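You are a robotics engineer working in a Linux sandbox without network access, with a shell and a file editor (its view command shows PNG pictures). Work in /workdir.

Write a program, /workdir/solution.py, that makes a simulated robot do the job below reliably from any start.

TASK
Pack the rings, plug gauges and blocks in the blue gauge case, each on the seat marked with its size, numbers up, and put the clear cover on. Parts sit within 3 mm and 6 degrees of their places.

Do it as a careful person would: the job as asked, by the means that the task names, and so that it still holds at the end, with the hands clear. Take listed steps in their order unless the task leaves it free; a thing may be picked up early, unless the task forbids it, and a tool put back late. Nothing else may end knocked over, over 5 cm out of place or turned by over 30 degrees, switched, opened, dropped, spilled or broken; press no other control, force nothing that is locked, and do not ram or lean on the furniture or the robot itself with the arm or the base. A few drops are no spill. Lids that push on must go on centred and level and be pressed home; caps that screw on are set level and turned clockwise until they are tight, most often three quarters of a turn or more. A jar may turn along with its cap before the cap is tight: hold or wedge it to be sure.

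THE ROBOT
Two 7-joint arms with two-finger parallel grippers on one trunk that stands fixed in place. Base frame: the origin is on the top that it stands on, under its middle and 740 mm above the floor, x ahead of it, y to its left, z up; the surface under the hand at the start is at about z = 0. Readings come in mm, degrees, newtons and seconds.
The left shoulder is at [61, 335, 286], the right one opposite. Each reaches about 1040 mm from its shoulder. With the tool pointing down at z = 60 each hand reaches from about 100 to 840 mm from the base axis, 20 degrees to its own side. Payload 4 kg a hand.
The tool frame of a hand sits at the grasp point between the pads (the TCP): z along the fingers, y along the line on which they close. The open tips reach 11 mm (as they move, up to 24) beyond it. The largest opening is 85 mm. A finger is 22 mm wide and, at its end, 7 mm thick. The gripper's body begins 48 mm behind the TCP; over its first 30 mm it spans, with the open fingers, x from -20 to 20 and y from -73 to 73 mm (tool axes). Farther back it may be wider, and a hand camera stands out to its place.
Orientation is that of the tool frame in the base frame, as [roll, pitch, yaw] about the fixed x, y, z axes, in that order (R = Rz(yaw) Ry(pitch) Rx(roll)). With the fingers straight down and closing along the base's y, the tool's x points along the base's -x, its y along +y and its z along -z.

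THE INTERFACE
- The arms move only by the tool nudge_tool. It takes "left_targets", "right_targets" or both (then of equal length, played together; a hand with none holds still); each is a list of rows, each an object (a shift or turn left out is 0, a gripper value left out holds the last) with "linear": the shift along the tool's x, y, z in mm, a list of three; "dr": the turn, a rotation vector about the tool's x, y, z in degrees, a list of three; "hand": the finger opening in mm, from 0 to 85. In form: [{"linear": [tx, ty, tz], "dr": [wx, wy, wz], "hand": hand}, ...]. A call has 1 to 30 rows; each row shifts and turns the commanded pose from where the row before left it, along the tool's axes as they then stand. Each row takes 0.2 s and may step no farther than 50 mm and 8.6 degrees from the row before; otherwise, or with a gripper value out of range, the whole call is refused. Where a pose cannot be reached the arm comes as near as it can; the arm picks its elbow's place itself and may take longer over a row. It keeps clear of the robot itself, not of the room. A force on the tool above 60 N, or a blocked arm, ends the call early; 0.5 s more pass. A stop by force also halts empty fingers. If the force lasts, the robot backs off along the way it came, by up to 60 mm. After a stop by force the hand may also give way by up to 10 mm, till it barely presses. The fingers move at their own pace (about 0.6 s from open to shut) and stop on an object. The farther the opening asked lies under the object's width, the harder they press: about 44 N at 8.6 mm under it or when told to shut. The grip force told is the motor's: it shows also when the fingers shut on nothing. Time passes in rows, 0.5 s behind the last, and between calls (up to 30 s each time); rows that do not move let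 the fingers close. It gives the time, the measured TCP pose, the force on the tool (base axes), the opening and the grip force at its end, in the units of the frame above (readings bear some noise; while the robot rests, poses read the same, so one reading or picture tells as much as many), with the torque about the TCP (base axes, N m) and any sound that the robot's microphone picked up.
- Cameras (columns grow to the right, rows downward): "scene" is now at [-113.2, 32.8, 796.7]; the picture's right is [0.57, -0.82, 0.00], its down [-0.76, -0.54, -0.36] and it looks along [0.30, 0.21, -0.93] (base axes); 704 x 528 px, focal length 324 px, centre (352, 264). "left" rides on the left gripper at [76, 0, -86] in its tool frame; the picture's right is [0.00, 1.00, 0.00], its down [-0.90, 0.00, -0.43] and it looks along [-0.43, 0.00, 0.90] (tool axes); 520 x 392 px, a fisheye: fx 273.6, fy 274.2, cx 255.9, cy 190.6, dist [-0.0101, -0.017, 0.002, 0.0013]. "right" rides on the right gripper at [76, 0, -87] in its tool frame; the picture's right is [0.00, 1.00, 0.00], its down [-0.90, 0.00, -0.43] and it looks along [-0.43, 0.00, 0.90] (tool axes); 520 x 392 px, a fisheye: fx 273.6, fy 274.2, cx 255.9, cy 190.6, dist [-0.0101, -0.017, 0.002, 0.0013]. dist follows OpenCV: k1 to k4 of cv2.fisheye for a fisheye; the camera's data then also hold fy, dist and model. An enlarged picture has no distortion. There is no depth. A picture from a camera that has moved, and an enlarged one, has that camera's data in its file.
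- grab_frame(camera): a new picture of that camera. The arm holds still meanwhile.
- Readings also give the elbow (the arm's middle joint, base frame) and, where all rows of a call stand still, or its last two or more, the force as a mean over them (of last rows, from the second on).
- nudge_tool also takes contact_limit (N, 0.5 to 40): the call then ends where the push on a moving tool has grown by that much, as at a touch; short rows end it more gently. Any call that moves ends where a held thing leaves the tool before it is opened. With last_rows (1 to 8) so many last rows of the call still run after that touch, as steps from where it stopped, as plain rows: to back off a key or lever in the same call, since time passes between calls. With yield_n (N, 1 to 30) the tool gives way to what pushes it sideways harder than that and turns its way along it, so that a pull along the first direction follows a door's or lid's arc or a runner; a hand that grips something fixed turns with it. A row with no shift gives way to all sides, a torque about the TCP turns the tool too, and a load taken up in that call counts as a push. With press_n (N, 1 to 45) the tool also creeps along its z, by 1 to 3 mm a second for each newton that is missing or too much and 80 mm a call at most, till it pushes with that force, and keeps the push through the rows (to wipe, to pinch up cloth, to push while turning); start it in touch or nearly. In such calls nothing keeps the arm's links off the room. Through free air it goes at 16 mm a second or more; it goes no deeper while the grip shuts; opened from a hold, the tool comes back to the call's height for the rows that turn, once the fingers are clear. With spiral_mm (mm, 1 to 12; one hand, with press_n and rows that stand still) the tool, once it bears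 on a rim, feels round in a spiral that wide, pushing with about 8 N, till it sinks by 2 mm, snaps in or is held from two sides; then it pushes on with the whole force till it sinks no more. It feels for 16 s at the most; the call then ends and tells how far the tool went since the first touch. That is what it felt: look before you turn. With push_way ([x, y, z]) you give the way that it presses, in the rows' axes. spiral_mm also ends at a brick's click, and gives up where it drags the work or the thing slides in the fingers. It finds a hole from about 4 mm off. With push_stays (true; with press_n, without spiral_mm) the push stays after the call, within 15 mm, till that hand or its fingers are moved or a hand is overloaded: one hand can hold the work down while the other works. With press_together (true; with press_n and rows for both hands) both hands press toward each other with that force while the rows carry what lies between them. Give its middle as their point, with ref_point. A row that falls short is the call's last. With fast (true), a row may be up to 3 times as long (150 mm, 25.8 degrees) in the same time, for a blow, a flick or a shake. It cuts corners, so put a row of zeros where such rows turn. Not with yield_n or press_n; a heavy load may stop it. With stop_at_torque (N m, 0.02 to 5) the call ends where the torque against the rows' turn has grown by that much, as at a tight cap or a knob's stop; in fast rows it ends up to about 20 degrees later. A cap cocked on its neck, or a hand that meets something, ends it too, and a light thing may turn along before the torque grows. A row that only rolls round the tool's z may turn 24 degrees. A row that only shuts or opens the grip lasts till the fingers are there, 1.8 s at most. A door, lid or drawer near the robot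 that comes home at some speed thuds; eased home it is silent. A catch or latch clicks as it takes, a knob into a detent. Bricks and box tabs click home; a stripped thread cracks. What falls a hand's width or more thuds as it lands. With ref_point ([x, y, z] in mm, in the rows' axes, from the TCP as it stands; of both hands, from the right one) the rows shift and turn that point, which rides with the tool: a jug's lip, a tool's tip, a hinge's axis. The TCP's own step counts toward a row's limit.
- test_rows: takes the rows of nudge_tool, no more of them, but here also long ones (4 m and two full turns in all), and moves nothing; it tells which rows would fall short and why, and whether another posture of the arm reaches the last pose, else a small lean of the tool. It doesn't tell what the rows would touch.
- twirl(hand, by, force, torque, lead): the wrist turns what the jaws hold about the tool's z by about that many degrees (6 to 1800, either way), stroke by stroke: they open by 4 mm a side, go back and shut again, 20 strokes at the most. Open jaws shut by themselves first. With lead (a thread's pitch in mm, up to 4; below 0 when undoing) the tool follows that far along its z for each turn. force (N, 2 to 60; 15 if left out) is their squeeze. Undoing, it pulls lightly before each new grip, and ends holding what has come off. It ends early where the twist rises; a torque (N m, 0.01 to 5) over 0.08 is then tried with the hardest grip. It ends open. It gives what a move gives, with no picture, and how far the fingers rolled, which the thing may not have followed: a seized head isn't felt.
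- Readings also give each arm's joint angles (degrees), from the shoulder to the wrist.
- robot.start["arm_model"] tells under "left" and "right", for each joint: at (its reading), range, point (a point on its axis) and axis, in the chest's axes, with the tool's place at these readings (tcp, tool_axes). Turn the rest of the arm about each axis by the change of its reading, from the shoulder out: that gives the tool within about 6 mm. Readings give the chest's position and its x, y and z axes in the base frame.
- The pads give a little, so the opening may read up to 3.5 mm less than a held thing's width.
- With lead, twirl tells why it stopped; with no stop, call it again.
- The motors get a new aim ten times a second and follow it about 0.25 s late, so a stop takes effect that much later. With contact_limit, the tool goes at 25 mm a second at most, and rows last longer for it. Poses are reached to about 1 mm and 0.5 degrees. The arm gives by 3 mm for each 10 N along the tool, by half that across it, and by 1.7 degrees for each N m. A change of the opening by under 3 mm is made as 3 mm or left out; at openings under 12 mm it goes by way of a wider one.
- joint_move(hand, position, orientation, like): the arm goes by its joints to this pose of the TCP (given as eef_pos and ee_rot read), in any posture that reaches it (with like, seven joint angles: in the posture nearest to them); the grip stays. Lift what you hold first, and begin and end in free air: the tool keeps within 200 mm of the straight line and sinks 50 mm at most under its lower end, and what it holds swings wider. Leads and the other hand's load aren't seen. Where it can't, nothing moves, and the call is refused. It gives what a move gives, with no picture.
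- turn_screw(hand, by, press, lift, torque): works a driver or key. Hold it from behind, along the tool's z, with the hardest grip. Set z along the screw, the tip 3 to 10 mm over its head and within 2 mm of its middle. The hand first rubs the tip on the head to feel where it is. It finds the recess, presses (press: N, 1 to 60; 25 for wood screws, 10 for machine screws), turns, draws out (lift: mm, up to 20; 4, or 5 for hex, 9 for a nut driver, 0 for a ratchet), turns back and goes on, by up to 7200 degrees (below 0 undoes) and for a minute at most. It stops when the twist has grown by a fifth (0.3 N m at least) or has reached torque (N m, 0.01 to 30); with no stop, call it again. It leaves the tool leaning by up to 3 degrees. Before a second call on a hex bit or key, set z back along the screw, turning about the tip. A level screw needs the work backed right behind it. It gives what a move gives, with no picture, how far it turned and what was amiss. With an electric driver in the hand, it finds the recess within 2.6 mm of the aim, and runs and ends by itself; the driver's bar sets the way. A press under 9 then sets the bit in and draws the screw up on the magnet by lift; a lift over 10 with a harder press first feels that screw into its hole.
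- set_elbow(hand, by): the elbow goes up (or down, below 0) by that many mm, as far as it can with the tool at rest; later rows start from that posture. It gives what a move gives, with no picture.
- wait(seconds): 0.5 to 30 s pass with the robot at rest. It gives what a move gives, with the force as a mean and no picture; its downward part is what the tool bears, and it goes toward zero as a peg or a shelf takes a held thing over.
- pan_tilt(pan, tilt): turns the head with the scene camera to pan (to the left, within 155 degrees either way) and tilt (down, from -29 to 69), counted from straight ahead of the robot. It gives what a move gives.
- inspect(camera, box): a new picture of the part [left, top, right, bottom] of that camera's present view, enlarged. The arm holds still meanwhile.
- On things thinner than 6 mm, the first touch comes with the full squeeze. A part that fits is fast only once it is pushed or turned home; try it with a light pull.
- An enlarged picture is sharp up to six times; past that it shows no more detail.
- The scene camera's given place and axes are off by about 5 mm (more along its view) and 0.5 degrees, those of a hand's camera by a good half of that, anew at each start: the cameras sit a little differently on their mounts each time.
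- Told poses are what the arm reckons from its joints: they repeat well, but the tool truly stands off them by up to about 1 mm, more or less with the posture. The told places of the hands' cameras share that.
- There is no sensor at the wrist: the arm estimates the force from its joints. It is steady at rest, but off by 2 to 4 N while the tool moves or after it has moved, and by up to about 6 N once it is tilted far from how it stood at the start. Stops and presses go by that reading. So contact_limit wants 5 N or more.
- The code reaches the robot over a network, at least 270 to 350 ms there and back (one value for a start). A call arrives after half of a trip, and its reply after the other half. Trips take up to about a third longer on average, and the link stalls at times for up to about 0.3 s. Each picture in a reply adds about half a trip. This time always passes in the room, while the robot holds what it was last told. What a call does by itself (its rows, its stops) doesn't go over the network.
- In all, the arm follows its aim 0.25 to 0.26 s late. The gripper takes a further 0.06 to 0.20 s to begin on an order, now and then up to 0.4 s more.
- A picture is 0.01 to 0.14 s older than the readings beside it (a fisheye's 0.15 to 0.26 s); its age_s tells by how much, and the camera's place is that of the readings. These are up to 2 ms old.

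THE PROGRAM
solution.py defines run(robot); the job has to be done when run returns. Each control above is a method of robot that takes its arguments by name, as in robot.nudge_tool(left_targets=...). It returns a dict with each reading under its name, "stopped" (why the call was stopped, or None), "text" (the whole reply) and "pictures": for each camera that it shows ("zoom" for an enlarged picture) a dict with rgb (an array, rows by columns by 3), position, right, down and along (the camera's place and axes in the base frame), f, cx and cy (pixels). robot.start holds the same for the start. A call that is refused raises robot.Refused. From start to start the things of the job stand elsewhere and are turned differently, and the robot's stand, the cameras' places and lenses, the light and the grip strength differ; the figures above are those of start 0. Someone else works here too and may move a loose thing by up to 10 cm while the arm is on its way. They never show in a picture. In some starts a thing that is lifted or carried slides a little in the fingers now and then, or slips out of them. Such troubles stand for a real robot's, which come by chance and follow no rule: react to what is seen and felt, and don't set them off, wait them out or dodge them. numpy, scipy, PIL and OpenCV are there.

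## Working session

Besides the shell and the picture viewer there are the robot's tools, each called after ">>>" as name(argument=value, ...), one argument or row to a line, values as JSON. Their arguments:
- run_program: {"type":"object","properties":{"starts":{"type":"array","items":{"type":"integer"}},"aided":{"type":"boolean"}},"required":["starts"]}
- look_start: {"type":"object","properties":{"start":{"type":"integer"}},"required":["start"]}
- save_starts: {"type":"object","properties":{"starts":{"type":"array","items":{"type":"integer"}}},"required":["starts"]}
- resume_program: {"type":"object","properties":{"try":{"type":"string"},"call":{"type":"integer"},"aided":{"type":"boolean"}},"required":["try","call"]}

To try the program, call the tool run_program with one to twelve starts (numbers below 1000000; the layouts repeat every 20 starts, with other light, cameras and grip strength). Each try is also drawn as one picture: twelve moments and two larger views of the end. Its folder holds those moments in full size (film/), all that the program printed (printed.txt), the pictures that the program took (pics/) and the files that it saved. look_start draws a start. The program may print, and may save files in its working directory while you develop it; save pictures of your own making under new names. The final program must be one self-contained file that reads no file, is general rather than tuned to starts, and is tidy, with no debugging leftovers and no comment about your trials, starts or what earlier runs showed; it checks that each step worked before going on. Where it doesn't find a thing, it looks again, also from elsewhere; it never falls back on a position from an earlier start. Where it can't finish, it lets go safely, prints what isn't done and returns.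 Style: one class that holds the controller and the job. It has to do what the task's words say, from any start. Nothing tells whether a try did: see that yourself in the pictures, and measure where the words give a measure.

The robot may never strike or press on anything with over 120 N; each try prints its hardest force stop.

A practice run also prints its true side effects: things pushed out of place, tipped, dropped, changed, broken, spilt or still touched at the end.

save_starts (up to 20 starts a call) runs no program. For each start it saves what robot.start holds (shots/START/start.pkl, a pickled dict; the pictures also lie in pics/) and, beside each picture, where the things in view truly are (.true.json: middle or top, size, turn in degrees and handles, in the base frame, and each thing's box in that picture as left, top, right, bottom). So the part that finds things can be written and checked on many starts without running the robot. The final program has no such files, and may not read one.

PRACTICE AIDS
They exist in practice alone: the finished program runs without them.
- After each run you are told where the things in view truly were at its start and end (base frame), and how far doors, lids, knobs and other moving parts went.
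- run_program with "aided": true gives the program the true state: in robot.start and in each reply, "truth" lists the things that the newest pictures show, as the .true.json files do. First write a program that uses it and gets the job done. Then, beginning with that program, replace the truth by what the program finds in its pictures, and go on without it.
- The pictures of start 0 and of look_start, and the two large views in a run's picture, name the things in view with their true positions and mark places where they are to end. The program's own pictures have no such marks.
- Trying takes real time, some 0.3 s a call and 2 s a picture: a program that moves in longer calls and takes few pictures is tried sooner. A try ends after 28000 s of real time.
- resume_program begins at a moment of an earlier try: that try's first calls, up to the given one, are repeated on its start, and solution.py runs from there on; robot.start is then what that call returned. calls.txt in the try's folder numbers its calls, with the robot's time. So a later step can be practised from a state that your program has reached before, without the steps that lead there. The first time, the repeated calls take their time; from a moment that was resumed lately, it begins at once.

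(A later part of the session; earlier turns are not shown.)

```bash
cd /workdir; cat > dev/dg.sh <<'E'
#!/bin/bash
grep -vE "fit |held |  test:|REFUSED|raised|inserted|  read |stopped: in row . \(.* hand\): the force" runs/$1/dev.txt | sed -E 's/TRUE-EST/T-E/; s/ \[ *-?[0-9]+\. .*\]$//; s/  +/ /g' | cut -c1-${2:-150}
E
chmod +x dev/dg.sh; dev/dg.sh 017_start21 | head -60; echo; dev/dg.sh 017_start37 | head -70
```

```text
[9 12s] survey ca(227,139) st(123,-126) bl55(422,-154) bl40(277,-98) ri30(62,130) ri25(249,-222) ri20(411,-49) pl(215,-56) pl20(268,-29) pl(170,-299) 
[9 12s] == block 40 loose
[22 37s] calibrated left [1.4, -2.9, -1.3] r[-0.2, -0.2, -0.1] case [235.2, 149.8, 0.0] r[0.0, 0.0, 90.1] [12, 14, 17, 20]
[30 47s] lined up block 40 left tilt 15>15 w40 to 0 cost 1.2 direct True [288.3 -89.2 0. ] T-E [-0.3, 1.2, 0.0] tilt 0 (est 0.0) dyaw -0.5
[38 63s] TRUE SLIDE [58.7 79.4 65.2 90. ] w 48.4 [208.0, -43.0, 20.0] 90 93.0 tool
[38 63s] DROP block 40
[38 63s] SETBACK the block slipped out of the fingers
[41 66s] recovered ca(235,150) st(129,-115) bl55(434,-144) ri30(71,141) ri25(260,-213) ri20(423,-39) pl20(279,-19) pl(170,-299) pl(362,-154) co(311,46
[41 66s] == PIN block 40 glimpsed
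[41 66s] PINNED dismissed; ca(235,150) st(129,-115) bl55(434,-144) ri30(71,141) ri25(260,-213) ri20(423,-39) pl20(279,-19) pl(170,-299) pl(362,-154) c
[41 66s] == PIN block 40 glimpsed
[41 66s] PINNED dismissed; ca(235,150) st(129,-115) bl55(434,-144) ri30(71,141) ri25(260,-213) ri20(423,-39) pl20(279,-19) pl(170,-299) pl(362,-154) c
[41 66s] == PIN block 40 glimpsed
[51 88s] lies s0.31 n270 lean 68 bottom 4.8
[51 88s] PINNED dismissed; ca(235,150) st(129,-115) bl55(434,-144) ri30(71,141) ri25(260,-213) ri20(423,-39) pl20(279,-19) pl(170,-299) pl(362,-154) c
[51 88s] == PIN block 40 glimpsed
[51 88s] PINNED dismissed; ca(235,150) st(129,-115) bl55(434,-144) ri30(71,141) ri25(260,-213) ri20(423,-39) pl20(279,-19) pl(170,-299) pl(362,-154) c
[51 88s] == PIN block 40 glimpsed
[61 112s] lies s0.27 n270 lean 83 bottom 58.2
[61 112s] PINNED dismissed; ca(235,150) st(129,-115) bl55(434,-144) ri30(71,140) ri25(260,-213) ri20(423,-39) pl20(279,-19) pl(170,-299) pl(362,-154) 
[61 112s] == PIN block 40 glimpsed
[61 112s] PINNED dismissed; ca(235,150) st(129,-115) bl55(434,-144) ri30(71,140) ri25(260,-213) ri20(423,-39) pl20(279,-19) pl(170,-299) pl(362,-154) 
[61 112s] == PIN block 40 glimpsed
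[70 131s] lies s0.25 n270 lean 28 bottom 78.0
[70 131s] PINNED dismissed; ca(235,150) st(130,-117) bl55(434,-144) ri30(70,140) ri25(259,-213) ri20(423,-39) pl20(279,-19) pl(170,-299) pl(362,-154) 
[70 131s] == PIN block 40 glimpsed
[70 131s] PINNED dismissed; ca(235,150) st(130,-117) bl55(434,-144) ri30(70,140) ri25(259,-213) ri20(423,-39) pl20(279,-19) pl(170,-299) pl(362,-154) 
[70 131s] == PIN block 40 glimpsed
[80 152s] lies s0.25 n263 lean 95 bottom 75.2
[80 152s] PINNED dismissed; ca(235,150) st(130,-117) bl55(434,-144) ri30(71,141) ri25(259,-213) ri20(423,-39) pl20(279,-19) pl(170,-299) pl(362,-154) 
[80 152s] == PIN block 40 glimpsed
[80 152s] PINNED dismissed; ca(235,150) st(130,-117) bl55(434,-144) ri30(71,141) ri25(259,-213) ri20(423,-39) pl20(279,-19) pl(170,-299) pl(362,-154) 
[80 152s] == PIN block 40 glimpsed
[89 173s] lies s0.25 n270 lean 30 bottom 72.6
[89 173s] PINNED dismissed; ca(235,150) st(130,-117) bl55(434,-144) ri30(71,140) ri25(259,-213) ri20(423,-39) pl20(279,-19) pl(179,-288) pl(362,-154) 
[89 173s] == PIN block 40 glimpsed
[89 173s] PINNED dismissed; ca(235,150) st(130,-117) bl55(434,-144) ri30(71,140) ri25(259,-213) ri20(423,-39) pl20(279,-19) pl(179,-288) pl(362,-154) 
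[89 173s] == PIN block 40 glimpsed
[98 190s] lies s0.26 n270 lean 113 bottom 39.6
[98 190s] PINNED dismissed; ca(235,150) st(131,-116) bl55(434,-144) ri30(70,141) ri25(260,-214) ri20(423,-39) pl20(278,-19) pl(179,-288) pl(362,-154) 
[98 190s] == PIN block 40 glimpsed
[107 207s] lies s0.29 n270 lean 37 bottom 78.4
[107 207s] PINNED dismissed; ca(235,150) st(130,-116) bl55(434,-144) ri30(70,140) ri25(259,-214) ri20(423,-39) pl20(278,-19) pl(179,-290) pl(362,-154)
[107 207s] == PIN block 40 glimpsed
[116 231s] lies s0.32 n270 lean 33 bottom 79.4
[116 231s] PINNED dismissed; ca(235,150) st(130,-116) bl55(434,-144) ri30(70,141) ri25(259,-214) ri20(423,-39) pl20(278,-19) pl(179,-290) pl(362,-154)
[116 231s] == PIN block 40 glimpsed
[116 231s] PINNED dismissed; ca(235,150) st(130,-116) bl55(434,-144) ri30(70,141) ri25(259,-214) ri20(423,-39) pl20(278,-19) pl(179,-290) pl(362,-154)
[116 231s] == PIN block 40 glimpsed
[125 248s] lies s0.24 n270 lean 127 bottom 56.3
[125 248s] PINNED dismissed; ca(235,150) st(130,-116) bl55(434,-144) ri30(71,140) ri25(259,-214) ri20(423,-39) pl20(278,-19) pl(179,-290) pl(362,-154)
[125 248s] == PIN block 40 glimpsed
[134 267s] lies s0.21 n270 lean 6 bottom 117.7
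[134 267s] PINNED dismissed; ca(235,150) st(130,-116) bl55(434,-144) ri30(70,140) ri25(259,-214) ri20(423,-39) pl20(278,-19) pl(179,-290) pl(362,-154)
[134 267s] == PIN block 40 glimpsed
[134 267s] PINNED dismissed; ca(235,150) st(130,-116) bl55(434,-144) ri30(70,140) ri25(259,-214) ri20(423,-39) pl20(278,-19) pl(179,-290) pl(362,-154)
[134 267s] == PIN block 40 glimpsed
[146 300s] joint_move
[149 301s] lies s0.20 n228 lean 7 bottom 117.9
[149 301s] PINNED dismissed; ca(235,150) st(130,-116) bl55(434,-144) ri30(70,140) ri25(259,-214) ri20(423,-39) pl20(278,-19) pl(179,-290) pl(362,-154)

[9 12s] survey ca(317,-199) st(427,65) bl55(127,-189) bl40(236,-33) ri30(297,148) ri25(507,-120) ri20(531,205) pl20(307,-34) pl(174,6) pl(611,47) co(4
[42 79s] joint_move
[74 99s] search ca(317,-199) st(419,63) bl55(124,-192) bl40(235,-32) ri30(296,149) ri25(505,-122) ri20(529,205) pl20(307,-37) pl(172,6) pl(609,47) co(
[74 99s] == block 40 loose
[77 115s] joint_move
[89 135s] calibrated right [1.9, -1.6, 0.5] r[0.1, -0.3, -0.2] case [314.7, -199.0, 0.0] r[0.0, 0.0, -90.0] [12, 14, 17, 20]
[97 146s] lined up block 40 right tilt 15>15 w40 to 0 cost 1.8 direct True
[105 165s] TRUE SLIDE [-14.7 5.3 79.8 90. ] w 48.0 [294.0, -149.0, 46.0] 90 102.0 tool
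[105 165s] DROP block 40
[105 165s] SETBACK the block slipped out of the fingers
[108 168s] recovered ca(315,-199) st(419,67) bl55(125,-189) ri30(294,149) ri25(504,-119) ri20(531,208) pl20(306,-34) pl(171,7) pl(609,47) co(434,-513)
[108 168s] == PIN block 40 glimpsed
[108 168s] PINNED dismissed; ca(315,-199) st(419,67) bl55(125,-189) ri30(294,149) ri25(504,-119) ri20(531,208) pl20(306,-34) pl(171,7) pl(609,47) co(4
[108 168s] == PIN block 40 glimpsed
[117 184s] lies s0.98 n270 lean 0 bottom 35.8
[120 190s] number False lean 0
[123 193s] number True lean 90
[123 193s] PINNED block 40 measured s0.98 n270 [ 303. -146. 46.] T-E [0.6, -1.0, 0.2] tilt 90 (est 90.0) dyaw 0.3
[123 193s] == block 40 measured
[130 200s] lined up block 40 right tilt 0>0 w20 to 90 cost 2.5 direct False [ 303.2 -146. 45.8] T-E [0.6, -1.0, 0.2] tilt 90 (est 90.0) dyaw 0.3
[143 225s] ASIDE measured [ 560. -240. 10.] T-E [0.0, -2.0, 0.0] tilt 90 (est 90.0) dyaw 0.0
[143 225s] == block 40 measured
[150 232s] lined up block 40 right tilt 0>0 w40 to 90 cost 0.3 direct False
[163 256s] ASIDE measured [ 560. -240. 10.] T-E [0.7, 0.4, 0.0] tilt 90 (est 90.0) dyaw 0.0
[163 256s] == block 40 measured
[170 262s] lined up block 40 right tilt 0>0 w40 to 90 cost 0.3 direct False
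[183 286s] ASIDE measured [ 560. -240. 10.] T-E [0.0, 0.3, 0.0] tilt 90 (est 90.0) dyaw 0.0
[183 286s] == block 40 measured
[190 293s] lined up block 40 right tilt 45>45 w40 to 0 cost 6.5 direct False
[198 312s] TRUE SLIDE [ -0.5 0. -0.8 -89. ] w 40.0 [560.0, -240.0, 89.0] 1 30.0 tool
[204 320s] ASIDE loose [ 560. -240. 0.] T-E [0.0, 0.0, 0.0] tilt 0 (est 0.0) dyaw 0.0
[204 320s] == block 55 loose
[212 326s] lined up block 55 right tilt 30>30 w20 to 0 cost 3.1 direct True [ 124.8 -189.1 0. ] T-E [-0.8, -1.9, 0.0] tilt 0 (est 0.0) dyaw 0.3
[220 342s] TRUE SLIDE [ 33.3 -46.4 51.1 14. ] w 28.5 [264.0, -228.0, 53.0] 14 -121.0 tool
[220 342s] DROP block 55
[220 342s] SETBACK the block slipped out of the fingers
[223 345s] recovered ca(315,-199) st(420,65) ri30(295,150) ri25(505,-120) ri20(529,207) pl20(306,-33) pl(171,6) pl(608,47) co(434,-513) pl(437,-219) b
[223 345s] == PIN block 40 glimpsed
[223 345s] PINNED dismissed; ca(315,-199) st(420,65) ri30(295,150) ri25(505,-120) ri20(529,207) pl20(306,-33) pl(171,6) pl(608,47) co(434,-513) pl(437
[223 345s] == PIN block 40 glimpsed
[233 366s] lies s0.89 n270 lean 14 bottom 36.2
[236 371s] number True lean 14
[236 371s] PINNED block 55 measured s0.89 n270 [ 264. -225. 43.] T-E [0.4, -0.9, 0.2] tilt 14 (est 13.6) dyaw 0.3
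[236 371s] == block 55 measured
[243 376s] lined up block 55 right tilt 5>15 w20 to 0 cost 4.9 direct False [ 264.1 -224.8 43.1] T-E [0.4, -0.9, 0.2] tilt 14 (est 13.6) dyaw 0.3
[251 396s] TRUE SLIDE
[257 405s] ASIDE loose [380. 280. 0.] T-E [1.0, 0.0, 0.0] tilt 0 (est 0.0) dyaw 0.0
[257 405s] == block 40 loose
[265 411s] lined up block 40 right tilt 0>0 w20 to 0 cost 0.4 direct True [ 559.4 -238.3 0. ] T-E [0.6, -1.7, 0.0] tilt 0 (est 0.0) dyaw 0.0
[271 423s] SETBACK the block slipped out of the fingers
[274 426s] recovered ca(315,-199) st(420,65) ri30(295,150) ri25(504,-120) ri20(529,207) pl20(306,-35) pl(171,6) pl(608,47) co(434,-513) pl(436,-220) b
[274 426s] == PIN block 40 glimpsed
[274 426s] PINNED dismissed; ca(315,-199) st(420,65) ri30(295,150) ri25(504,-120) ri20(529,207) pl20(306,-35) pl(171,6) pl(608,47) co(434,-513) pl(436
[274 426s] == PIN block 40 glimpsed
[284 447s] lies s0.24 n270 lean 57 bottom 10.0
[284 447s] PINNED dismissed; ca(315,-199) st(420,65) ri30(295,150) ri25(504,-120) ri20(529,207) pl20(306,-35) pl(171,6) pl(608,47) co(434,-515) pl(437
[284 447s] == PIN block 40 glimpsed
[293 464s] lies s0.23 n270 lean 80 bottom 99.3
[293 464s] PINNED dismissed; ca(315,-199) st(419,66) ri30(295,150) ri25(504,-120) ri20(529,207) pl20(306,-35) pl(171,6) pl(608,47) co(434,-514) pl(437
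[293 464s] == PIN block 40 glimpsed
[293 464s] PINNED dismissed; ca(315,-199) st(419,66) ri30(295,150) ri25(504,-120) ri20(529,207) pl20(306,-35) pl(171,6) pl(608,47) co(434,-514) pl(437
[293 464s] == PIN block 40 glimpsed
[293 464s] PINNED dismissed; ca(315,-199) st(419,66) ri30(295,150) ri25(504,-120) ri20(529,207) pl20(306,-35) pl(171,6) pl(608,47) co(434,-514) pl(437
[293 464s] == PIN block 40 glimpsed
[302 482s] lies s0.26 n270 lean 34 bottom 70.2
[302 482s] PINNED dismissed; ca(315,-199) st(420,66) ri30(295,150) ri25(504,-120) ri20(529,207) pl20(306,-34) pl(171,6) pl(608,47) co(434,-515) pl(437
[302 482s] == PIN block 40 glimpsed
[311 499s] lies s0.16 n270 lean 44 bottom 101.1
[311 499s] PINNED dismissed; ca(315,-199) st(420,66) ri30(295,150) ri25(504,-120) ri20(529,207) pl20(306,-34) pl(171,6) pl(608,47) co(434,-514) pl(436
[311 499s] == PIN block 40 glimpsed
```

```bash
cd /workdir && cat > dev/dg.sh <<'E'
#!/bin/bash
grep -vE "fit |held |  test:|REFUSED|raised|inserted|  read |stopped: in row . \(.* hand\): the force|calibrated|joint_move|\] == [a-z]|TRUE SLIDE" runs/$1/dev.txt | sed -E 's/TRUE-EST/T-E/; s/ \[ *-?[0-9]+\. [^]]*\]$/&/; s/  +/ /g; s/dismissed;.*/dismissed/; s/(lined up.*direct [A-Za-z]+).*/\1/; s/ [0-9]+s\]/]/' | awk '{ if ($2=="recovered"||$2=="survey"||$2=="search") { o=$1" "$2; for(i=3;i<=NF;i++) if ($i ~ /[?!=]/) o=o" "$i; print o } else print }' | cut -c1-${2:-130}
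E
dev/dg.sh 017_start12 | tr '\n' '|' | sed 's/|\[[0-9]*\] PINNED dismissed/ X/g; s/|\[[0-9]*\] lies/ lies/g' | tr '|' '\n' | head -150
```

```text
[10] survey
[37] lined up block 40 right tilt 15>15 w20 to 0 cost 0.6 direct True
[45] DROP block 40 [257. 94. 128.]
[45] SETBACK the block slipped out of the fingers
[48] recovered bl40!(256,90) bl40?(209,132) bl40?(280,-5) pl12?(277,117)
[48] == PIN block 40 glimpsed [280. -5. 20.] lies s0.11 n270 lean 94 bottom 43.7 X
[58] == PIN plug 12 glimpsed [277. 117. 51.] lies s0.78 n270 lean 90 bottom 0.6
[67] PINNED plug 20 measured s0.78 n270 [297. 63. 10.] T-E [0.1, 1.4, -0.0] tilt 90 (est 90.0)
[74] lined up plug 20 right tilt 30>60 w20 to 0 cost 10.1 direct False
[88] ASIDE loose [500. -80. 0.] T-E [1.0, 2.0, 0.0] tilt 0 (est 0.0)
[96] lined up block 55 right tilt 0>0 w20 to 0 cost 0.4 direct True
[104] DROP block 55 [400. 34. 118.]
[104] SETBACK the block slipped out of the fingers
[107] recovered bl55!(400,34)
[115] lined up block 40 right tilt 0>0 w40 to 0 cost 0.6 direct True
[121] SETBACK the block slipped out of the fingers
[124] recovered bl40!(262,68) bl40?(48,10) bl40?(276,-7) bl40?(305,-103)
[124] == PIN block 40 glimpsed [ 305. -103. 20.] lies s0.27 n239 lean 90 bottom 109.6 X
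[133] == PIN block 40 glimpsed [ 89. -291. 20.] X
[133] == PIN block 40 glimpsed [48. 10. 20.] X
[133] == PIN block 40 glimpsed [276. -7. 20.] lies s0.30 n270 lean 80 bottom 77.5 X
[142] == PIN block 40 glimpsed [ 90. -299. 20.] X
[142] == PIN block 40 glimpsed [ 41. -21. 20.] X
[142] == PIN block 40 glimpsed [ 305. -111. 20.] lies s0.32 n238 lean 69 bottom 97.0 X
[151] == PIN block 40 glimpsed [ 35. -30. 20.] X
[151] == PIN block 40 glimpsed [ 89. 289. 20.] X
[151] == PIN block 40 glimpsed [624. 274. 20.] lies s0.19 n270 lean 0 bottom -3.9 X
[174] == PIN block 40 glimpsed [101. 313. 20.] X
[174] == PIN block 40 glimpsed [141. 193. 20.] lies s0.30 n270 lean 117 bottom 40.2 X
[184] == PIN block 40 glimpsed [-25. 184. 20.] lies s0.23 n270 lean 116 bottom 52.4 X
[193] == PIN block 40 glimpsed [ 40. 286. 20.] X
[193] == PIN block 40 glimpsed [ 10. 335. 20.] X
[193] == PIN block 40 glimpsed [-149. 366. 20.] lies s0.17 n269 lean 96 bottom 100.0 X
[202] == PIN block 40 glimpsed [ 13. 333. 20.] X
[202] == PIN block 40 glimpsed [239. 135. 20.] lies s0.97 n270 lean 0 bottom -0.8
[215] number True lean 0
[215] PINNED block 40 measured s0.97 n270 [263. 68. 0.] T-E [0.1, 0.1, -0.0] tilt 0 (est 0.0) dyaw 0.4
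[222] lined up block 40 left tilt 15>15 w40 to 0 cost 1.5 direct True
[239] done block 40 T-E [-0.2, 0.3, 0.0] tilt 0 (est 0.0) dyaw 0.1
[249] lined up block 55 right tilt 0>0 w20 to 0 cost 0.2 direct True
[255] SETBACK the block slipped out of the fingers
[258] recovered bl55!(410,-26) bl55?(305,-106)
[258] == PIN block 55 glimpsed [ 305. -106. 20.] lies s0.28 n227 lean 115 bottom 85.3 X
[267] == PIN block 55 suspect [409. -26. 20.] lies s0.97 n270 lean 0 bottom -0.5
[279] number False lean 0
[282] number True lean 90
[282] PINNED block 55 measured s0.97 n270 [401. -31. 10.] T-E [1.0, 0.7, -0.0] tilt 90 (est 90.0) dyaw -0.5
[291] lined up block 55 left tilt 45>45 w55 to 0 cost 7.5 direct False
[305] ASIDE loose [440. 140. 0.] T-E [1.0, 0.0, 0.0] tilt 0 (est 0.0) dyaw 0.0
[315] lined up block 55 right tilt 0>0 w20 to 0 cost 0.2 direct True
[332] done block 55 T-E [0.8, -0.7, 0.0] tilt 0 (est 0.0) dyaw -0.2
[340] lined up plug 14 right tilt 15>15 w17 to 0 cost 0.6 direct True
[357] done plug 14 T-E [0.5, -0.0, 0.0] tilt 0 (est 0.0)
[365] lined up plug 17 right tilt 15>15 w17 to 0 cost 0.8 direct True
[373] SOUND ['heard: thud']
[373] DROP plug 17 [170. 277. 160.]
[373] SETBACK the plug slipped out of the fingers
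[376] recovered pl17!(167,276)
[376] == PIN plug 17 suspect [167. 276. 51.] lies s0.72 n261 lean 81 bottom 28.0
[385] PINNED plug 17 measured s0.72 n261 [139. 279. 36.] T-E [0.6, 0.1, 2.9] tilt 90 (est 81.2)
[392] lined up plug 17 right tilt 17>15 w62 to 90 cost 2.9 direct False
[394] SETBACK the plug has moved
[397] recovered pl17!(139,279,36
[405] lined up plug 20 right tilt 15>15 w20 to 0 cost 4.0 direct True
[417] SETBACK the right hand did not get there (out of reach)
[418] recovered pl17!(139,279,36
[426] ASIDE loose [420. 0. 0.] T-E [-1.0, 0.0, 0.0] tilt 0 (est 0.0)
[435] lined up plug 12 right tilt 30>30 w17 to 0 cost 4.1 direct True
[457] done plug 12 T-E [2.0, 1.1, 0.0] tilt 0 (est 0.0)
[465] lined up ring 20 right tilt 15>15 w45 to 0 cost 0.6 direct True
[482] done ring 20 T-E [0.1, 1.0, 0.0] tilt 0 (est 0.0)
[490] lined up ring 30 right tilt 0>0 w56 to 0 cost 0.7 direct True
[496] SETBACK the ring slipped out of the fingers
[499] recovered pl17!(139,279,36 ri30!(278,-12) ri25?(151,49) ri25?(354,-459)
[499] == PIN ring 25 glimpsed [ 354. -459. 8.] lies s0.24 n270 lean 90 bottom -12.3 X
[508] == PIN ring 25 glimpsed [29. -1. 8.] X
[508] == PIN ring 25 glimpsed [151. 49. 8.] lies s0.17 n270 lean 85 bottom 105.2 X
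[517] == PIN ring 25 glimpsed [ 303. -463. 8.] lies s0.24 n270 lean 85 bottom -34.7 X
[526] == PIN ring 25 glimpsed [39. 11. 8.] X
[526] == PIN ring 30 suspect [275. -13. 8.] lies s0.91 n270 lean 0 bottom -0.3
[538] number True lean 0
[538] PINNED ring 30 measured s0.91 n270 [278. -13. 0.] T-E [0.7, 0.5, -0.0] tilt 0 (est 0.0)
[545] lined up ring 30 right tilt 0>0 w56 to 0 cost 0.8 direct True
[562] done ring 30 T-E [-0.5, -0.2, 0.0] tilt 0 (est 0.0)
[570] lined up ring 25 right tilt 0>0 w50 to 0 cost 0.4 direct True
[578] SOUND ['heard: thud']
[578] DROP ring 25 [278. 236. 370.]
[578] SETBACK the ring slipped out of the fingers
[579] SOUND ['heard: thud']
[580] recovered pl17!(139,279,36 ri25!(280,241)
[580] == PIN ring 25 suspect [280. 241. 8.] lies s0.20 n209 lean 90 bottom 132.6 X
[589] == PIN ring 25 glimpsed [148. 39. 8.] lies s0.14 n250 lean 67 bottom 117.5 X
[598] == PIN ring 25 glimpsed [ 94. 324. 8.] X
[598] == PIN plug 17 suspect [159. 325. 44.] lies s0.87 n266 lean 90 bottom 34.0
[609] PINNED plug 17 measured s0.87 n266 [138. 278. 42.] T-E [0.8, 0.5, 1.5] tilt 90 (est 90.0)
[609] == PIN ring 25 glimpsed [ 6. 24. 8.] X
[609] == PIN ring 25 glimpsed [321. 619. 8.] lies s0.20 n270 lean 64 bottom -4.0 X
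[619] == PIN ring 25 glimpsed [219. 358. 8.] lies s0.94 n51 lean 58 bottom -38.2 X
[628] == PIN ring 25 glimpsed [ 96. 347. 8.] X
[636] survey pl17=(138,278,42 ri25?(357,-435)
[636] == PIN ring 25 glimpsed [ 357. -435. 8.] lies s0.18 n270 lean 128 bottom -10.6 X
[652] survey pl17=(138,278,42 ri25?(357,-435)
[652] == PIN ring 25 glimpsed [ 357. -435. 8.] lies s0.19 n270 lean 128 bottom -11.9 X
[668] survey pl17=(138,278,42 ri25?(-44,-437)
[668] == PIN ring 25 glimpsed [ -44. -437. 8.] lies s0.21 n270 lean 82 bottom -20.5 X
[685] survey pl17=(138,278,42 ri25?(-42,-437)
[685] == PIN ring 25 glimpsed [ -42. -437. 8.] lies s0.22 n270 lean 82 bottom -18.9 X
[702] survey pl17=(138,278,42
[708] search pl17=(138,278,42 ri25?(237,-450)
[708] == PIN ring 25 glimpsed [ 237. -450. 8.] lies s0.17 n270 lean 84 bottom -0.1 X
[717] == PIN ring 25 glimpsed [ 413. -455. 8.] lies s0.21 n270 lean 90 bottom -13.0 X
[733] survey pl17=(138,278,42
[745] search pl17=(138,278,42 ri25?(159,-64)
[745] == PIN ring 25 glimpsed [159. -64. 8.] lies s0.18 n249 lean 78 bottom 104.8 X
[754] == PIN ring 25 glimpsed [153. -10. 8.] lies s0.18 n110 lean 12 bottom -2.4 X
[763] == PIN ring 25 glimpsed [ 125. -456. 8.] lies s0.31 n270 lean 90 bottom -24.9 X
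[774] == PIN ring 25 glimpsed [ 28. -25. 8.] X
[782] survey pl17=(138,278,42
[794] search pl17=(138,278,42 ri25?(158,-56)
[794] == PIN ring 25 glimpsed [158. -56. 8.] lies s0.17 n259 lean 102 bottom 103.5 X
[803] == PIN ring 25 glimpsed [153. 11. 8.] lies s0.25 n92 lean 21 bottom -10.1 X
[812] == PIN ring 25 glimpsed [ 121. -456. 8.] lies s0.30 n270 lean 90 bottom -25.0 X
[831] survey pl17=(138,278,42
[852] search pl17=(138,278,42 ri25?(331,254)
[852] == PIN ring 25 glimpsed [331. 254. 8.] lies s0.55 n108 lean 85 bottom -29.5 X
[861] == PIN ring 25 glimpsed [145. 63. 8.] lies s0.14 n270 lean 90 bottom 128.2 X
[872] end; real 2128s cpu 181s
```

```bash
cd /workdir && cat > dev/dh.sh <<'E'
#!/bin/bash
dev/dg.sh $1 | tr '\n' '|' | sed 's/|\[[0-9]*\] PINNED dismissed/ X/g; s/|\[[0-9]*\] lies/ lies/g' | tr '|' '\n' | grep -vE "glimpsed.* X$|direct True$|\] done|survey|search|SOUND|SETBACK the [a-z]* slipped" | sed -E 's/ [a-z]+[0-9]*\?\([^)]*\)//g' | cut -c1-125
E
chmod +x dev/dh.sh; for s in 23 29 26; do echo "--- $s"; dev/dh.sh 017_start$s; done
```

```text
--- 23
[41] DROP block 55 [325. 265. 140.]
[44] recovered bl55!(324,269)
[44] == PIN block 40 glimpsed [344. 201. 20.] lies s0.99 n270 lean 0 bottom 35.9
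[56] number True lean 0
[56] PINNED block 55 measured s0.99 n270 [342. 193. 36.] T-E [0.5, -0.5, 0.1] tilt 0 (est 0.0) dyaw -0.3
[172] recovered pl17!(325,-40)
[172] == PIN plug 17 suspect [325. -40. 51.] lies s0.83 n270 lean 90 bottom 0.6
[182] PINNED plug 17 measured s0.83 n270 [326. -42. 8.] T-E [-0.7, 0.9, 0.5] tilt 90 (est 90.0)
[201] lined up plug 17 right tilt 30>60 w17 to 0 cost 6.8 direct False
[210] recovered pl17!(297,15)
[235] == PIN plug 12 glimpsed [354. 36. 51.] lies s0.82 n270 lean 90 bottom -0.6
[245] PINNED plug None measured s0.82 n270 [341. -35. 9.] T-E [-0.2, -0.9, 0.5] tilt 90 (est 90.0)
[252] lined up plug None right tilt 45>45 w17 to 0 cost 5.3 direct False
[266] ASIDE loose [380. 0. 0.] T-E [0.0, 0.0, 0.0] tilt 0 (est 0.0)
[285] recovered pl17!(340,164)
[285] == PIN plug 17 suspect [340. 164. 51.] lies s0.46 n106 lean 56 bottom -16.3 X
[295] == PIN plug 17 glimpsed [ 320. -119. 51.] lies s0.82 n270 lean 100 bottom -3.0
[304] PINNED plug None measured s0.82 n270 [ 358. -176. 16.] T-E [-0.8, -1.0, -1.9] tilt 90 (est 100.3)
[313] lined up plug None left tilt 40>60 w17 to 0 cost 9.0 direct False
[315] SETBACK the plug has moved
[318] recovered pl!(358,-176,16
[318] == PIN plug 17 glimpsed [ 259. -167. 51.] lies s0.85 n270 lean 90 bottom 0.9
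[328] PINNED plug None measured s0.85 n270 [ 358. -178. 8.] T-E [-0.6, 0.1, 0.5] tilt 90 (est 90.0)
[335] lined up plug None left tilt 45>45 w17 to 0 cost 8.3 direct False
[349] ASIDE loose [ 400. -120. 0.] T-E [-2.0, 1.0, 0.0] tilt 0 (est 0.0)
[415] DROP ring 30 [394. 299. 134.]
[418] recovered ri30!(395,299)
[424] number False lean 0
[424] SETBACK the ring shows no number on top
[426] recovered ri30!(504,275)
[426] == PIN ring 30 suspect [504. 275. 8.] lies s0.93 n270 lean 0 bottom 0.2
[438] number False lean 0
[438] PINNED ring 30 measured s0.93 n270 [505. 275. 16.] T-E [0.2, 0.4, -0.0] tilt 180 (est 180.0)
[445] lined up ring 30 left tilt 45>45 w56 to 90 cost 4.6 direct False
[458] ASIDE measured [500. -20. 28.] T-E [7.0, -1.0, -1.0] tilt 90 (est 90.0)
[467] lined up ring 30 right tilt 45>45 w56 to 0 cost 4.4 direct False
[469] SETBACK the ring has moved
[472] recovered ri30!(500,-20,28
[498] DROP ring 20 [ 338. -126. 107.]
[501] recovered ri30!(500,-20,28 ri20!(335,-129)
[548] == PIN ring 20 suspect [ 335. -129. 8.] lies s0.16 n217 lean 68 bottom 112.0 X
[605] recovered ri30!(500,-20,28 ri20!(390,135)
[651] == PIN ring 20 suspect [390. 135. 8.] lies s0.20 n195 lean 47 bottom 129.5 X
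[705] == PIN ring 30 suspect [500. -28. 28.] lies s0.81 n270 lean 90 bottom -1.5
[717] number True lean 90
[717] PINNED ring 30 measured s0.81 n270 [507. -20. 28.] T-E [-0.2, -1.4, -1.0] tilt 90 (est 90.0)
[724] lined up ring 30 right tilt 45>45 w56 to 0 cost 4.4 direct False
[726] SETBACK the ring has moved
[729] recovered ri30!(507,-20,28
[729] == PIN ring 30 suspect [507. -28. 28.] lies s0.80 n270 lean 90 bottom -1.1
[743] number True lean 90
[743] PINNED ring 30 measured s0.80 n270 [507. -20. 28.] T-E [-0.2, -1.4, -1.0] tilt 90 (est 90.0)
[750] lined up ring 30 right tilt 45>45 w56 to 0 cost 4.4 direct False
[759] recovered ri30!(504,-69)
[759] == PIN ring 30 glimpsed [524. 0. 8.] lies s0.83 n270 lean 90 bottom -0.9
[773] number True lean 90
[773] PINNED ring 30 measured s0.83 n270 [521. -27. 28.] T-E [-0.3, -1.3, -0.0] tilt 90 (est 90.0)
[780] lined up ring 30 right tilt 45>45 w56 to 0 cost 4.4 direct False
[794] ASIDE loose [500. -20. 0.] T-E [0.0, -2.0, 0.0] tilt 0 (est 0.0)
[839] DROP cover None [419. 311. 194.]
[841] recovered co!(419,311)
[942] end; real 2241s cpu 195s
--- 29
[38] DROP block 55 [320. 246. 141.]
[41] recovered bl55!(320,246)
[41] == PIN block 40 glimpsed [242. 228. 20.] lies s0.96 n270 lean 0 bottom 35.6
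[54] number True lean 0
[54] PINNED block 55 measured s0.96 n270 [289. 229. 36.] T-E [-0.6, -0.7, 0.4] tilt 0 (est 0.0) dyaw 0.5
[113] DROP block 40 [320. 150. 142.]
[116] recovered bl40!(320,146)
[125] == PIN block 40 glimpsed [351. 74. 20.] lies s0.93 n270 lean 0 bottom 35.6
[137] number True lean 0
[137] PINNED block 40 measured s0.93 n270 [346. 102. 36.] T-E [-0.8, -0.5, 0.4] tilt 0 (est 0.0) dyaw 0.1
[227] DROP plug 17 [268. 226. 155.]
[230] recovered pl17!(268,226)
[230] == PIN plug 17 suspect [268. 226. 51.] lies s0.96 n240 lean 0 bottom 35.5
[240] PINNED plug 17 measured s0.96 n240 [284. 201. 35.] T-E [0.0, -0.0, 0.5] tilt 0 (est 0.0)
[306] DROP ring 20 [257. 76. 118.]
[309] recovered ri20!(253,76)
[318] == PIN ring 20 glimpsed [222. 18. 8.] lies s0.86 n270 lean 49 bottom -0.8
[330] number True lean 49
[330] PINNED ring 20 measured s0.86 n270 [209. 37. 17.] T-E [-0.2, -0.2, -0.3] tilt 49 (est 49.4)
[337] lined up ring 20 right tilt 19>30 w45 to 0 cost 2.9 direct False
[351] ASIDE loose [360. -20. 0.] T-E [0.0, 0.0, 0.0] tilt 0 (est 0.0)
[392] DROP ring 25 [396. 172. 134.]
[395] recovered ri25!(396,171)
[404] == PIN ring 25 glimpsed [511. 111. 8.] lies s0.93 n270 lean 0 bottom 0.0
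[416] number False lean 0
[416] PINNED ring 25 measured s0.93 n270 [512. 112. 16.] T-E [-0.8, -0.2, -0.0] tilt 180 (est 180.0)
[423] lined up ring 25 right tilt 45>45 w50 to 90 cost 4.5 direct False
[436] ASIDE measured [380. -20. 25.] T-E [-2.0, 0.0, 0.0] tilt 90 (est 90.0)
[443] lined up ring 25 right tilt 0>0 w50 to 90 cost 0.0 direct False
[456] ASIDE measured [380. -20. 25.] T-E [8.0, -1.0, 0.0] tilt 90 (est 90.0)
[463] lined up ring 25 right tilt 0>0 w50 to 90 cost 0.0 direct False
[465] SETBACK the ring has moved
[468] recovered ri25!(380,-20,25
[477] == PIN ring 25 suspect [380. -12. 25.] lies s0.85 n270 lean 90 bottom -0.5
[489] number False lean 90
[492] number True lean 90
[492] PINNED ring 25 measured s0.85 n270 [388. -20. 25.] T-E [-0.2, -0.8, -0.0] tilt 90 (est 90.0)
[499] lined up ring 25 right tilt 0>0 w50 to 90 cost 0.0 direct False
[512] ASIDE measured [380. -20. 25.] T-E [0.0, 0.0, 0.0] tilt 90 (est 90.0)
[519] lined up ring 25 right tilt 0>0 w50 to 90 cost 0.0 direct False
[532] ASIDE measured [380. -20. 25.] T-E [-26.0, 0.0, 0.0] tilt 90 (est 90.0)
[537] SETBACK the ring does not lie as it seemed to
[539] recovered ri25!(380,-20,25
[539] == PIN ring 25 glimpsed [257. -23. 8.] lies s0.91 n270 lean 90 bottom -0.1
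[553] number False lean 90
[556] number True lean 90
[556] PINNED ring 25 measured s0.91 n270 [355. -20. 25.] T-E [-0.6, 0.2, -0.0] tilt 90 (est 90.0)
[563] lined up ring 25 right tilt 0>0 w50 to 90 cost 0.0 direct False
[576] ASIDE measured [380. -20. 25.] T-E [3.0, -2.0, 0.0] tilt 90 (est 90.0)
[583] lined up ring 25 right tilt 0>0 w50 to 90 cost 0.0 direct False
[596] ASIDE measured [380. -20. 25.] T-E [-2.0, 0.0, 0.0] tilt 90 (est 90.0)
[603] lined up ring 25 right tilt 0>0 w50 to 90 cost 0.0 direct False
[616] ASIDE measured [380. -20. 25.] T-E [1.0, 0.0, -1.0] tilt 90 (est 90.0)
[623] lined up ring 25 right tilt 0>0 w50 to 90 cost 0.0 direct False
[636] ASIDE measured [380. -20. 25.] T-E [1.0, -1.0, -1.0] tilt 90 (est 90.0)
[643] lined up ring 25 right tilt 0>0 w50 to 90 cost 0.0 direct False
[656] ASIDE measured [380. -20. 25.] T-E [1.0, 0.0, -1.0] tilt 90 (est 90.0)
[663] lined up ring 25 right tilt 0>0 w50 to 90 cost 0.0 direct False
[676] ASIDE measured [380. -20. 25.] T-E [0.0, 0.0, -1.0] tilt 90 (est 90.0)
[683] lined up ring 25 right tilt 0>0 w50 to 90 cost 0.0 direct False
[696] ASIDE measured [380. -20. 25.] T-E [0.0, 0.0, -1.0] tilt 90 (est 90.0)
[703] lined up ring 25 right tilt 0>0 w50 to 90 cost 0.0 direct False
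[716] ASIDE measured [380. -20. 25.] T-E [0.0, -1.0, -1.0] tilt 90 (est 90.0)
[723] lined up ring 25 right tilt 0>0 w50 to 90 cost 0.0 direct False
[736] ASIDE measured [380. -20. 25.] T-E [0.0, -1.0, -1.0] tilt 90 (est 90.0)
[743] lined up ring 25 right tilt 0>0 w50 to 90 cost 0.0 direct False
[756] ASIDE measured [380. -20. 25.] T-E [1.0, -1.0, -1.0] tilt 90 (est 90.0)
[763] lined up ring 25 right tilt 0>0 w50 to 90 cost 0.0 direct False
[776] ASIDE measured [380. -20. 25.] T-E [0.0, 0.0, -1.0] tilt 90 (est 90.0)
[783] lined up ring 25 right tilt 0>0 w50 to 90 cost 0.0 direct False
[796] ASIDE measured [380. -20. 25.] T-E [0.0, -1.0, -1.0] tilt 90 (est 90.0)
[803] lined up ring 25 right tilt 0>0 w50 to 90 cost 0.0 direct False
[816] ASIDE measured [380. -20. 25.] T-E [0.0, -1.0, -1.0] tilt 90 (est 90.0)
[823] lined up ring 25 right tilt 0>0 w50 to 90 cost 0.0 direct False
[836] ASIDE measured [380. -20. 25.] T-E [0.0, 0.0, -1.0] tilt 90 (est 90.0)
[843] lined up ring 25 right tilt 0>0 w50 to 90 cost 0.0 direct False
[856] ASIDE measured [380. -20. 25.] T-E [0.0, 0.0, -1.0] tilt 90 (est 90.0)
[863] lined up ring 25 right tilt 0>0 w50 to 90 cost 0.0 direct False
[876] ASIDE measured [380. -20. 25.] T-E [1.0, -1.0, 0.0] tilt 90 (est 90.0)
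[883] lined up ring 25 right tilt 0>0 w50 to 90 cost 0.0 direct False
[896] ASIDE measured [380. -20. 25.] T-E [-8.0, 0.0, 0.0] tilt 90 (est 90.0)
[903] lined up ring 25 right tilt 0>0 w50 to 90 cost 0.0 direct False
[905] SETBACK the ring has moved
[908] recovered ri25!(380,-20,25
[1008] == PIN ring 25 suspect [380. -12. 25.] lies s0.90 n270 lean 90 bottom -0.7
[1021] number False lean 90
[1024] number True lean 90
[1024] PINNED ring 25 measured s0.90 n270 [373. -19. 25.] T-E [-0.8, -0.6, -0.0] tilt 90 (est 90.0)
[1031] lined up ring 25 right tilt 0>0 w50 to 90 cost 0.0 direct False
[1044] ASIDE measured [380. -20. 25.] T-E [-4.0, 0.0, 0.0] tilt 90 (est 90.0)
[1051] lined up ring 25 right tilt 0>0 w50 to 90 cost 0.0 direct False
[1064] ASIDE measured [380. -20. 25.] T-E [0.0, -1.0, -1.0] tilt 90 (est 90.0)
[1071] lined up ring 25 right tilt 0>0 w50 to 90 cost 0.0 direct False
[1084] ASIDE measured [380. -20. 25.] T-E [0.0, -2.0, 0.0] tilt 90 (est 90.0)
[1091] lined up ring 25 right tilt 0>0 w50 to 90 cost 0.0 direct False
[1104] ASIDE measured [380. -20. 25.] T-E [1.0, -1.0, -1.0] tilt 90 (est 90.0)
[1111] lined up ring 25 right tilt 0>0 w50 to 90 cost 0.0 direct False
[1124] ASIDE measured [380. -20. 25.] T-E [0.0, -2.0, -1.0] tilt 90 (est 90.0)
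[1126] end; real 2403s cpu 247s
--- 26
[90] recovered bl40!(350,-130)
[131] DROP plug 12 [219. 123. 156.]
[134] recovered pl12!(219,123)
[134] == PIN plug 12 glimpsed [206. 77. 51.] lies s0.75 n270 lean 90 bottom 0.4
[143] PINNED plug None measured s0.75 n270 [249. 34. 8.] T-E [-0.5, -0.8, 0.5] tilt 90 (est 90.0)
[150] lined up plug None right tilt 0>0 w62 to 90 cost 2.7 direct False
[163] ASIDE measured [ 460. -100. 8.] T-E [-2.0, -1.0, -0.5] tilt 90 (est 90.0)
[170] lined up plug None right tilt 30>60 w17 to 0 cost 6.7 direct False
[179] recovered pl!(459,-24)
[179] == PIN plug None suspect [459. -24. 51.] lies s0.70 n270 lean 99 bottom -2.6
[188] PINNED plug None measured s0.70 n270 [458. -84. 18.] T-E [-0.6, -0.2, -4.4] tilt 90 (est 99.3)
[207] lined up plug None left tilt 39>60 w17 to 0 cost 6.3 direct False
[221] ASIDE loose [ 460. -100. 0.] T-E [-3.0, 1.0, 0.0] tilt 0 (est 0.0)
[290] DROP plug 14 [217. 175. 156.]
[293] recovered pl14!(217,175)
[293] == PIN plug 14 suspect [217. 175. 51.] lies s0.81 n270 lean 90 bottom 35.9
[302] PINNED plug 14 measured s0.81 n270 [258. 154. 44.] T-E [-0.8, -1.2, 0.6] tilt 90 (est 90.0)
[302] NO PLAN plug 1.5
[305] NO PLAN plug 1.5
[308] NO PLAN plug 1.5
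[308] SETBACK no arm can take the plug where it is
[310] recovered pl14!(258,154,44
[332] DROP plug 17 [217. 227. 155.]
[335] recovered pl14!(258,154,44 pl17!(217,227)
[335] == PIN plug 14 glimpsed [313. 162. 51.] lies s0.85 n270 lean 90 bottom 35.8
[345] PINNED plug None measured s0.85 n270 [308. 206. 44.] T-E [0.0, -1.5, -0.3] tilt 90 (est 90.0)
[345] == PIN plug 17 suspect [217. 227. 51.] lies s0.83 n262 lean 90 bottom 36.3
[354] PINNED plug 17 measured s0.83 n262 [259. 154. 45.] T-E [-1.6, -1.5, 0.2] tilt 90 (est 90.0)
[354] NO PLAN plug 1.5
[357] NO PLAN plug 1.5
[360] NO PLAN plug 1.5
[360] SETBACK no arm can take the plug where it is
[362] recovered pl=(308,206,44 pl17!(259,154,45
[369] lined up plug None right tilt 45>45 w17 to 0 cost 7.9 direct False
[383] ASIDE loose [480. 20. 0.] T-E [1.0, 1.0, 0.0] tilt 0 (est 0.0)
[457] DROP ring 30 [374. 46. 108.]
[460] recovered pl17!(259,154,45 ri30!(371,49)
[470] SETBACK the ring has moved
[473] recovered pl17!(259,154,45 ri30!(360,-37)
[514] DROP ring 25 [332. 195. 139.]
[517] recovered pl17!(259,154,45 ri25!(332,195)
[547] == PIN ring 25 suspect [332. 195. 8.] lies s0.66 n205 lean 5 bottom 48.0
[559] number True lean 5
[559] PINNED ring 25 measured s0.66 n205 [335. 165. 50.] T-E [-0.2, -0.4, -0.1] tilt 6 (est 4.9)
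[566] lined up ring 25 right tilt 5>0 w50 to 0 cost 0.5 direct False
[580] ASIDE loose [500. 0. 0.] T-E [1.0, 0.0, 0.0] tilt 0 (est 0.0)
[605] == PIN plug 17 suspect [208. 158. 45.] lies s0.76 n270 lean 90 bottom 35.9
[614] PINNED plug 17 measured s0.76 n270 [258. 154. 44.] T-E [-1.4, -1.2, 0.6] tilt 90 (est 90.0)
[614] NO PLAN plug 1.5
[617] NO PLAN plug 1.5
[620] NO PLAN plug 1.5
[620] SETBACK no arm can take the plug where it is
[622] recovered pl17!(258,154,44
[622] == PIN plug 17 suspect [208. 157. 44.] lies s0.81 n270 lean 90 bottom 36.2
[632] PINNED plug 17 measured s0.81 n270 [258. 154. 45.] T-E [-1.2, -1.4, 0.3] tilt 90 (est 90.0)
[632] NO PLAN plug 1.5
[635] NO PLAN plug 1.5
[638] NO PLAN plug 1.5
[638] SETBACK no arm can take the plug where it is
[640] recovered pl17!(258,154,45
[640] == PIN plug 17 suspect [208. 158. 45.] lies s0.80 n270 lean 90 bottom 36.4
[650] PINNED plug 17 measured s0.80 n270 [258. 154. 45.] T-E [-1.2, -1.3, 0.1] tilt 90 (est 90.0)
[650] NO PLAN plug 1.5
[653] NO PLAN plug 1.5
[656] NO PLAN plug 1.5
[656] SETBACK no arm can take the plug where it is
[658] recovered pl17!(258,154,45
[658] == PIN plug 17 suspect [208. 157. 45.] lies s0.82 n270 lean 90 bottom 35.8
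[668] PINNED plug 17 measured s0.82 n270 [258. 155. 44.] T-E [-1.0, -1.3, 0.7] tilt 90 (est 90.0)
[668] NO PLAN plug 1.5
[671] NO PLAN plug 1.5
[674] NO PLAN plug 1.5
[674] SETBACK no arm can take the plug where it is
[676] recovered pl17!(258,155,44
[676] == PIN plug 17 suspect [207. 157. 44.] lies s0.77 n270 lean 96 bottom 34.2
[686] PINNED plug 17 measured s0.77 n270 [258. 155. 49.] T-E [-1.2, -1.4, -0.9] tilt 90 (est 96.0)
[693] lined up plug 17 right tilt 6>0 w62 to 90 cost 2.7 direct False
[698] SETBACK the fingers did not close on the plug
[702] recovered pl17!(259,157,49
[702] == PIN plug 17 suspect [208. 157. 44.] lies s0.80 n270 lean 90 bottom 35.8
[712] PINNED plug 17 measured s0.80 n270 [265. 162. 44.] T-E [-0.4, -1.1, -0.3] tilt 90 (est 90.0)
[719] lined up plug 17 right tilt 60>30 w17 to 0 cost 10.6 direct False
[733] ASIDE loose [500. 0. 0.] T-E [1.0, 0.0, 0.0] tilt 0 (est 0.0)
[778] DROP cover None [458. 393. 187.]
[780] recovered co!(458,394)
[829] == PIN cover None glimpsed [440. 445. 91.] lies s0.84 n270 lean 9 bottom 1.8
[839] PINNED cover None measured s0.84 n270 [434. 424. 16.] T-E [-1.7, -2.2, 2.9] tilt 12 (est 9.0) dyaw -0.3
[846] lined up cover None left tilt 9>0 w18 to 0 cost 0.1 direct False
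[860] ASIDE loose [560. 0. 0.] T-E [3.0, -2.0, 0.0] tilt 0 (est 0.0) dyaw 0.0
[884] stopped: in row 10 (left hand): the force on the tool changed by as muc [289.1 199.6 121.9]
[889] end; real 2103s cpu 167s
```

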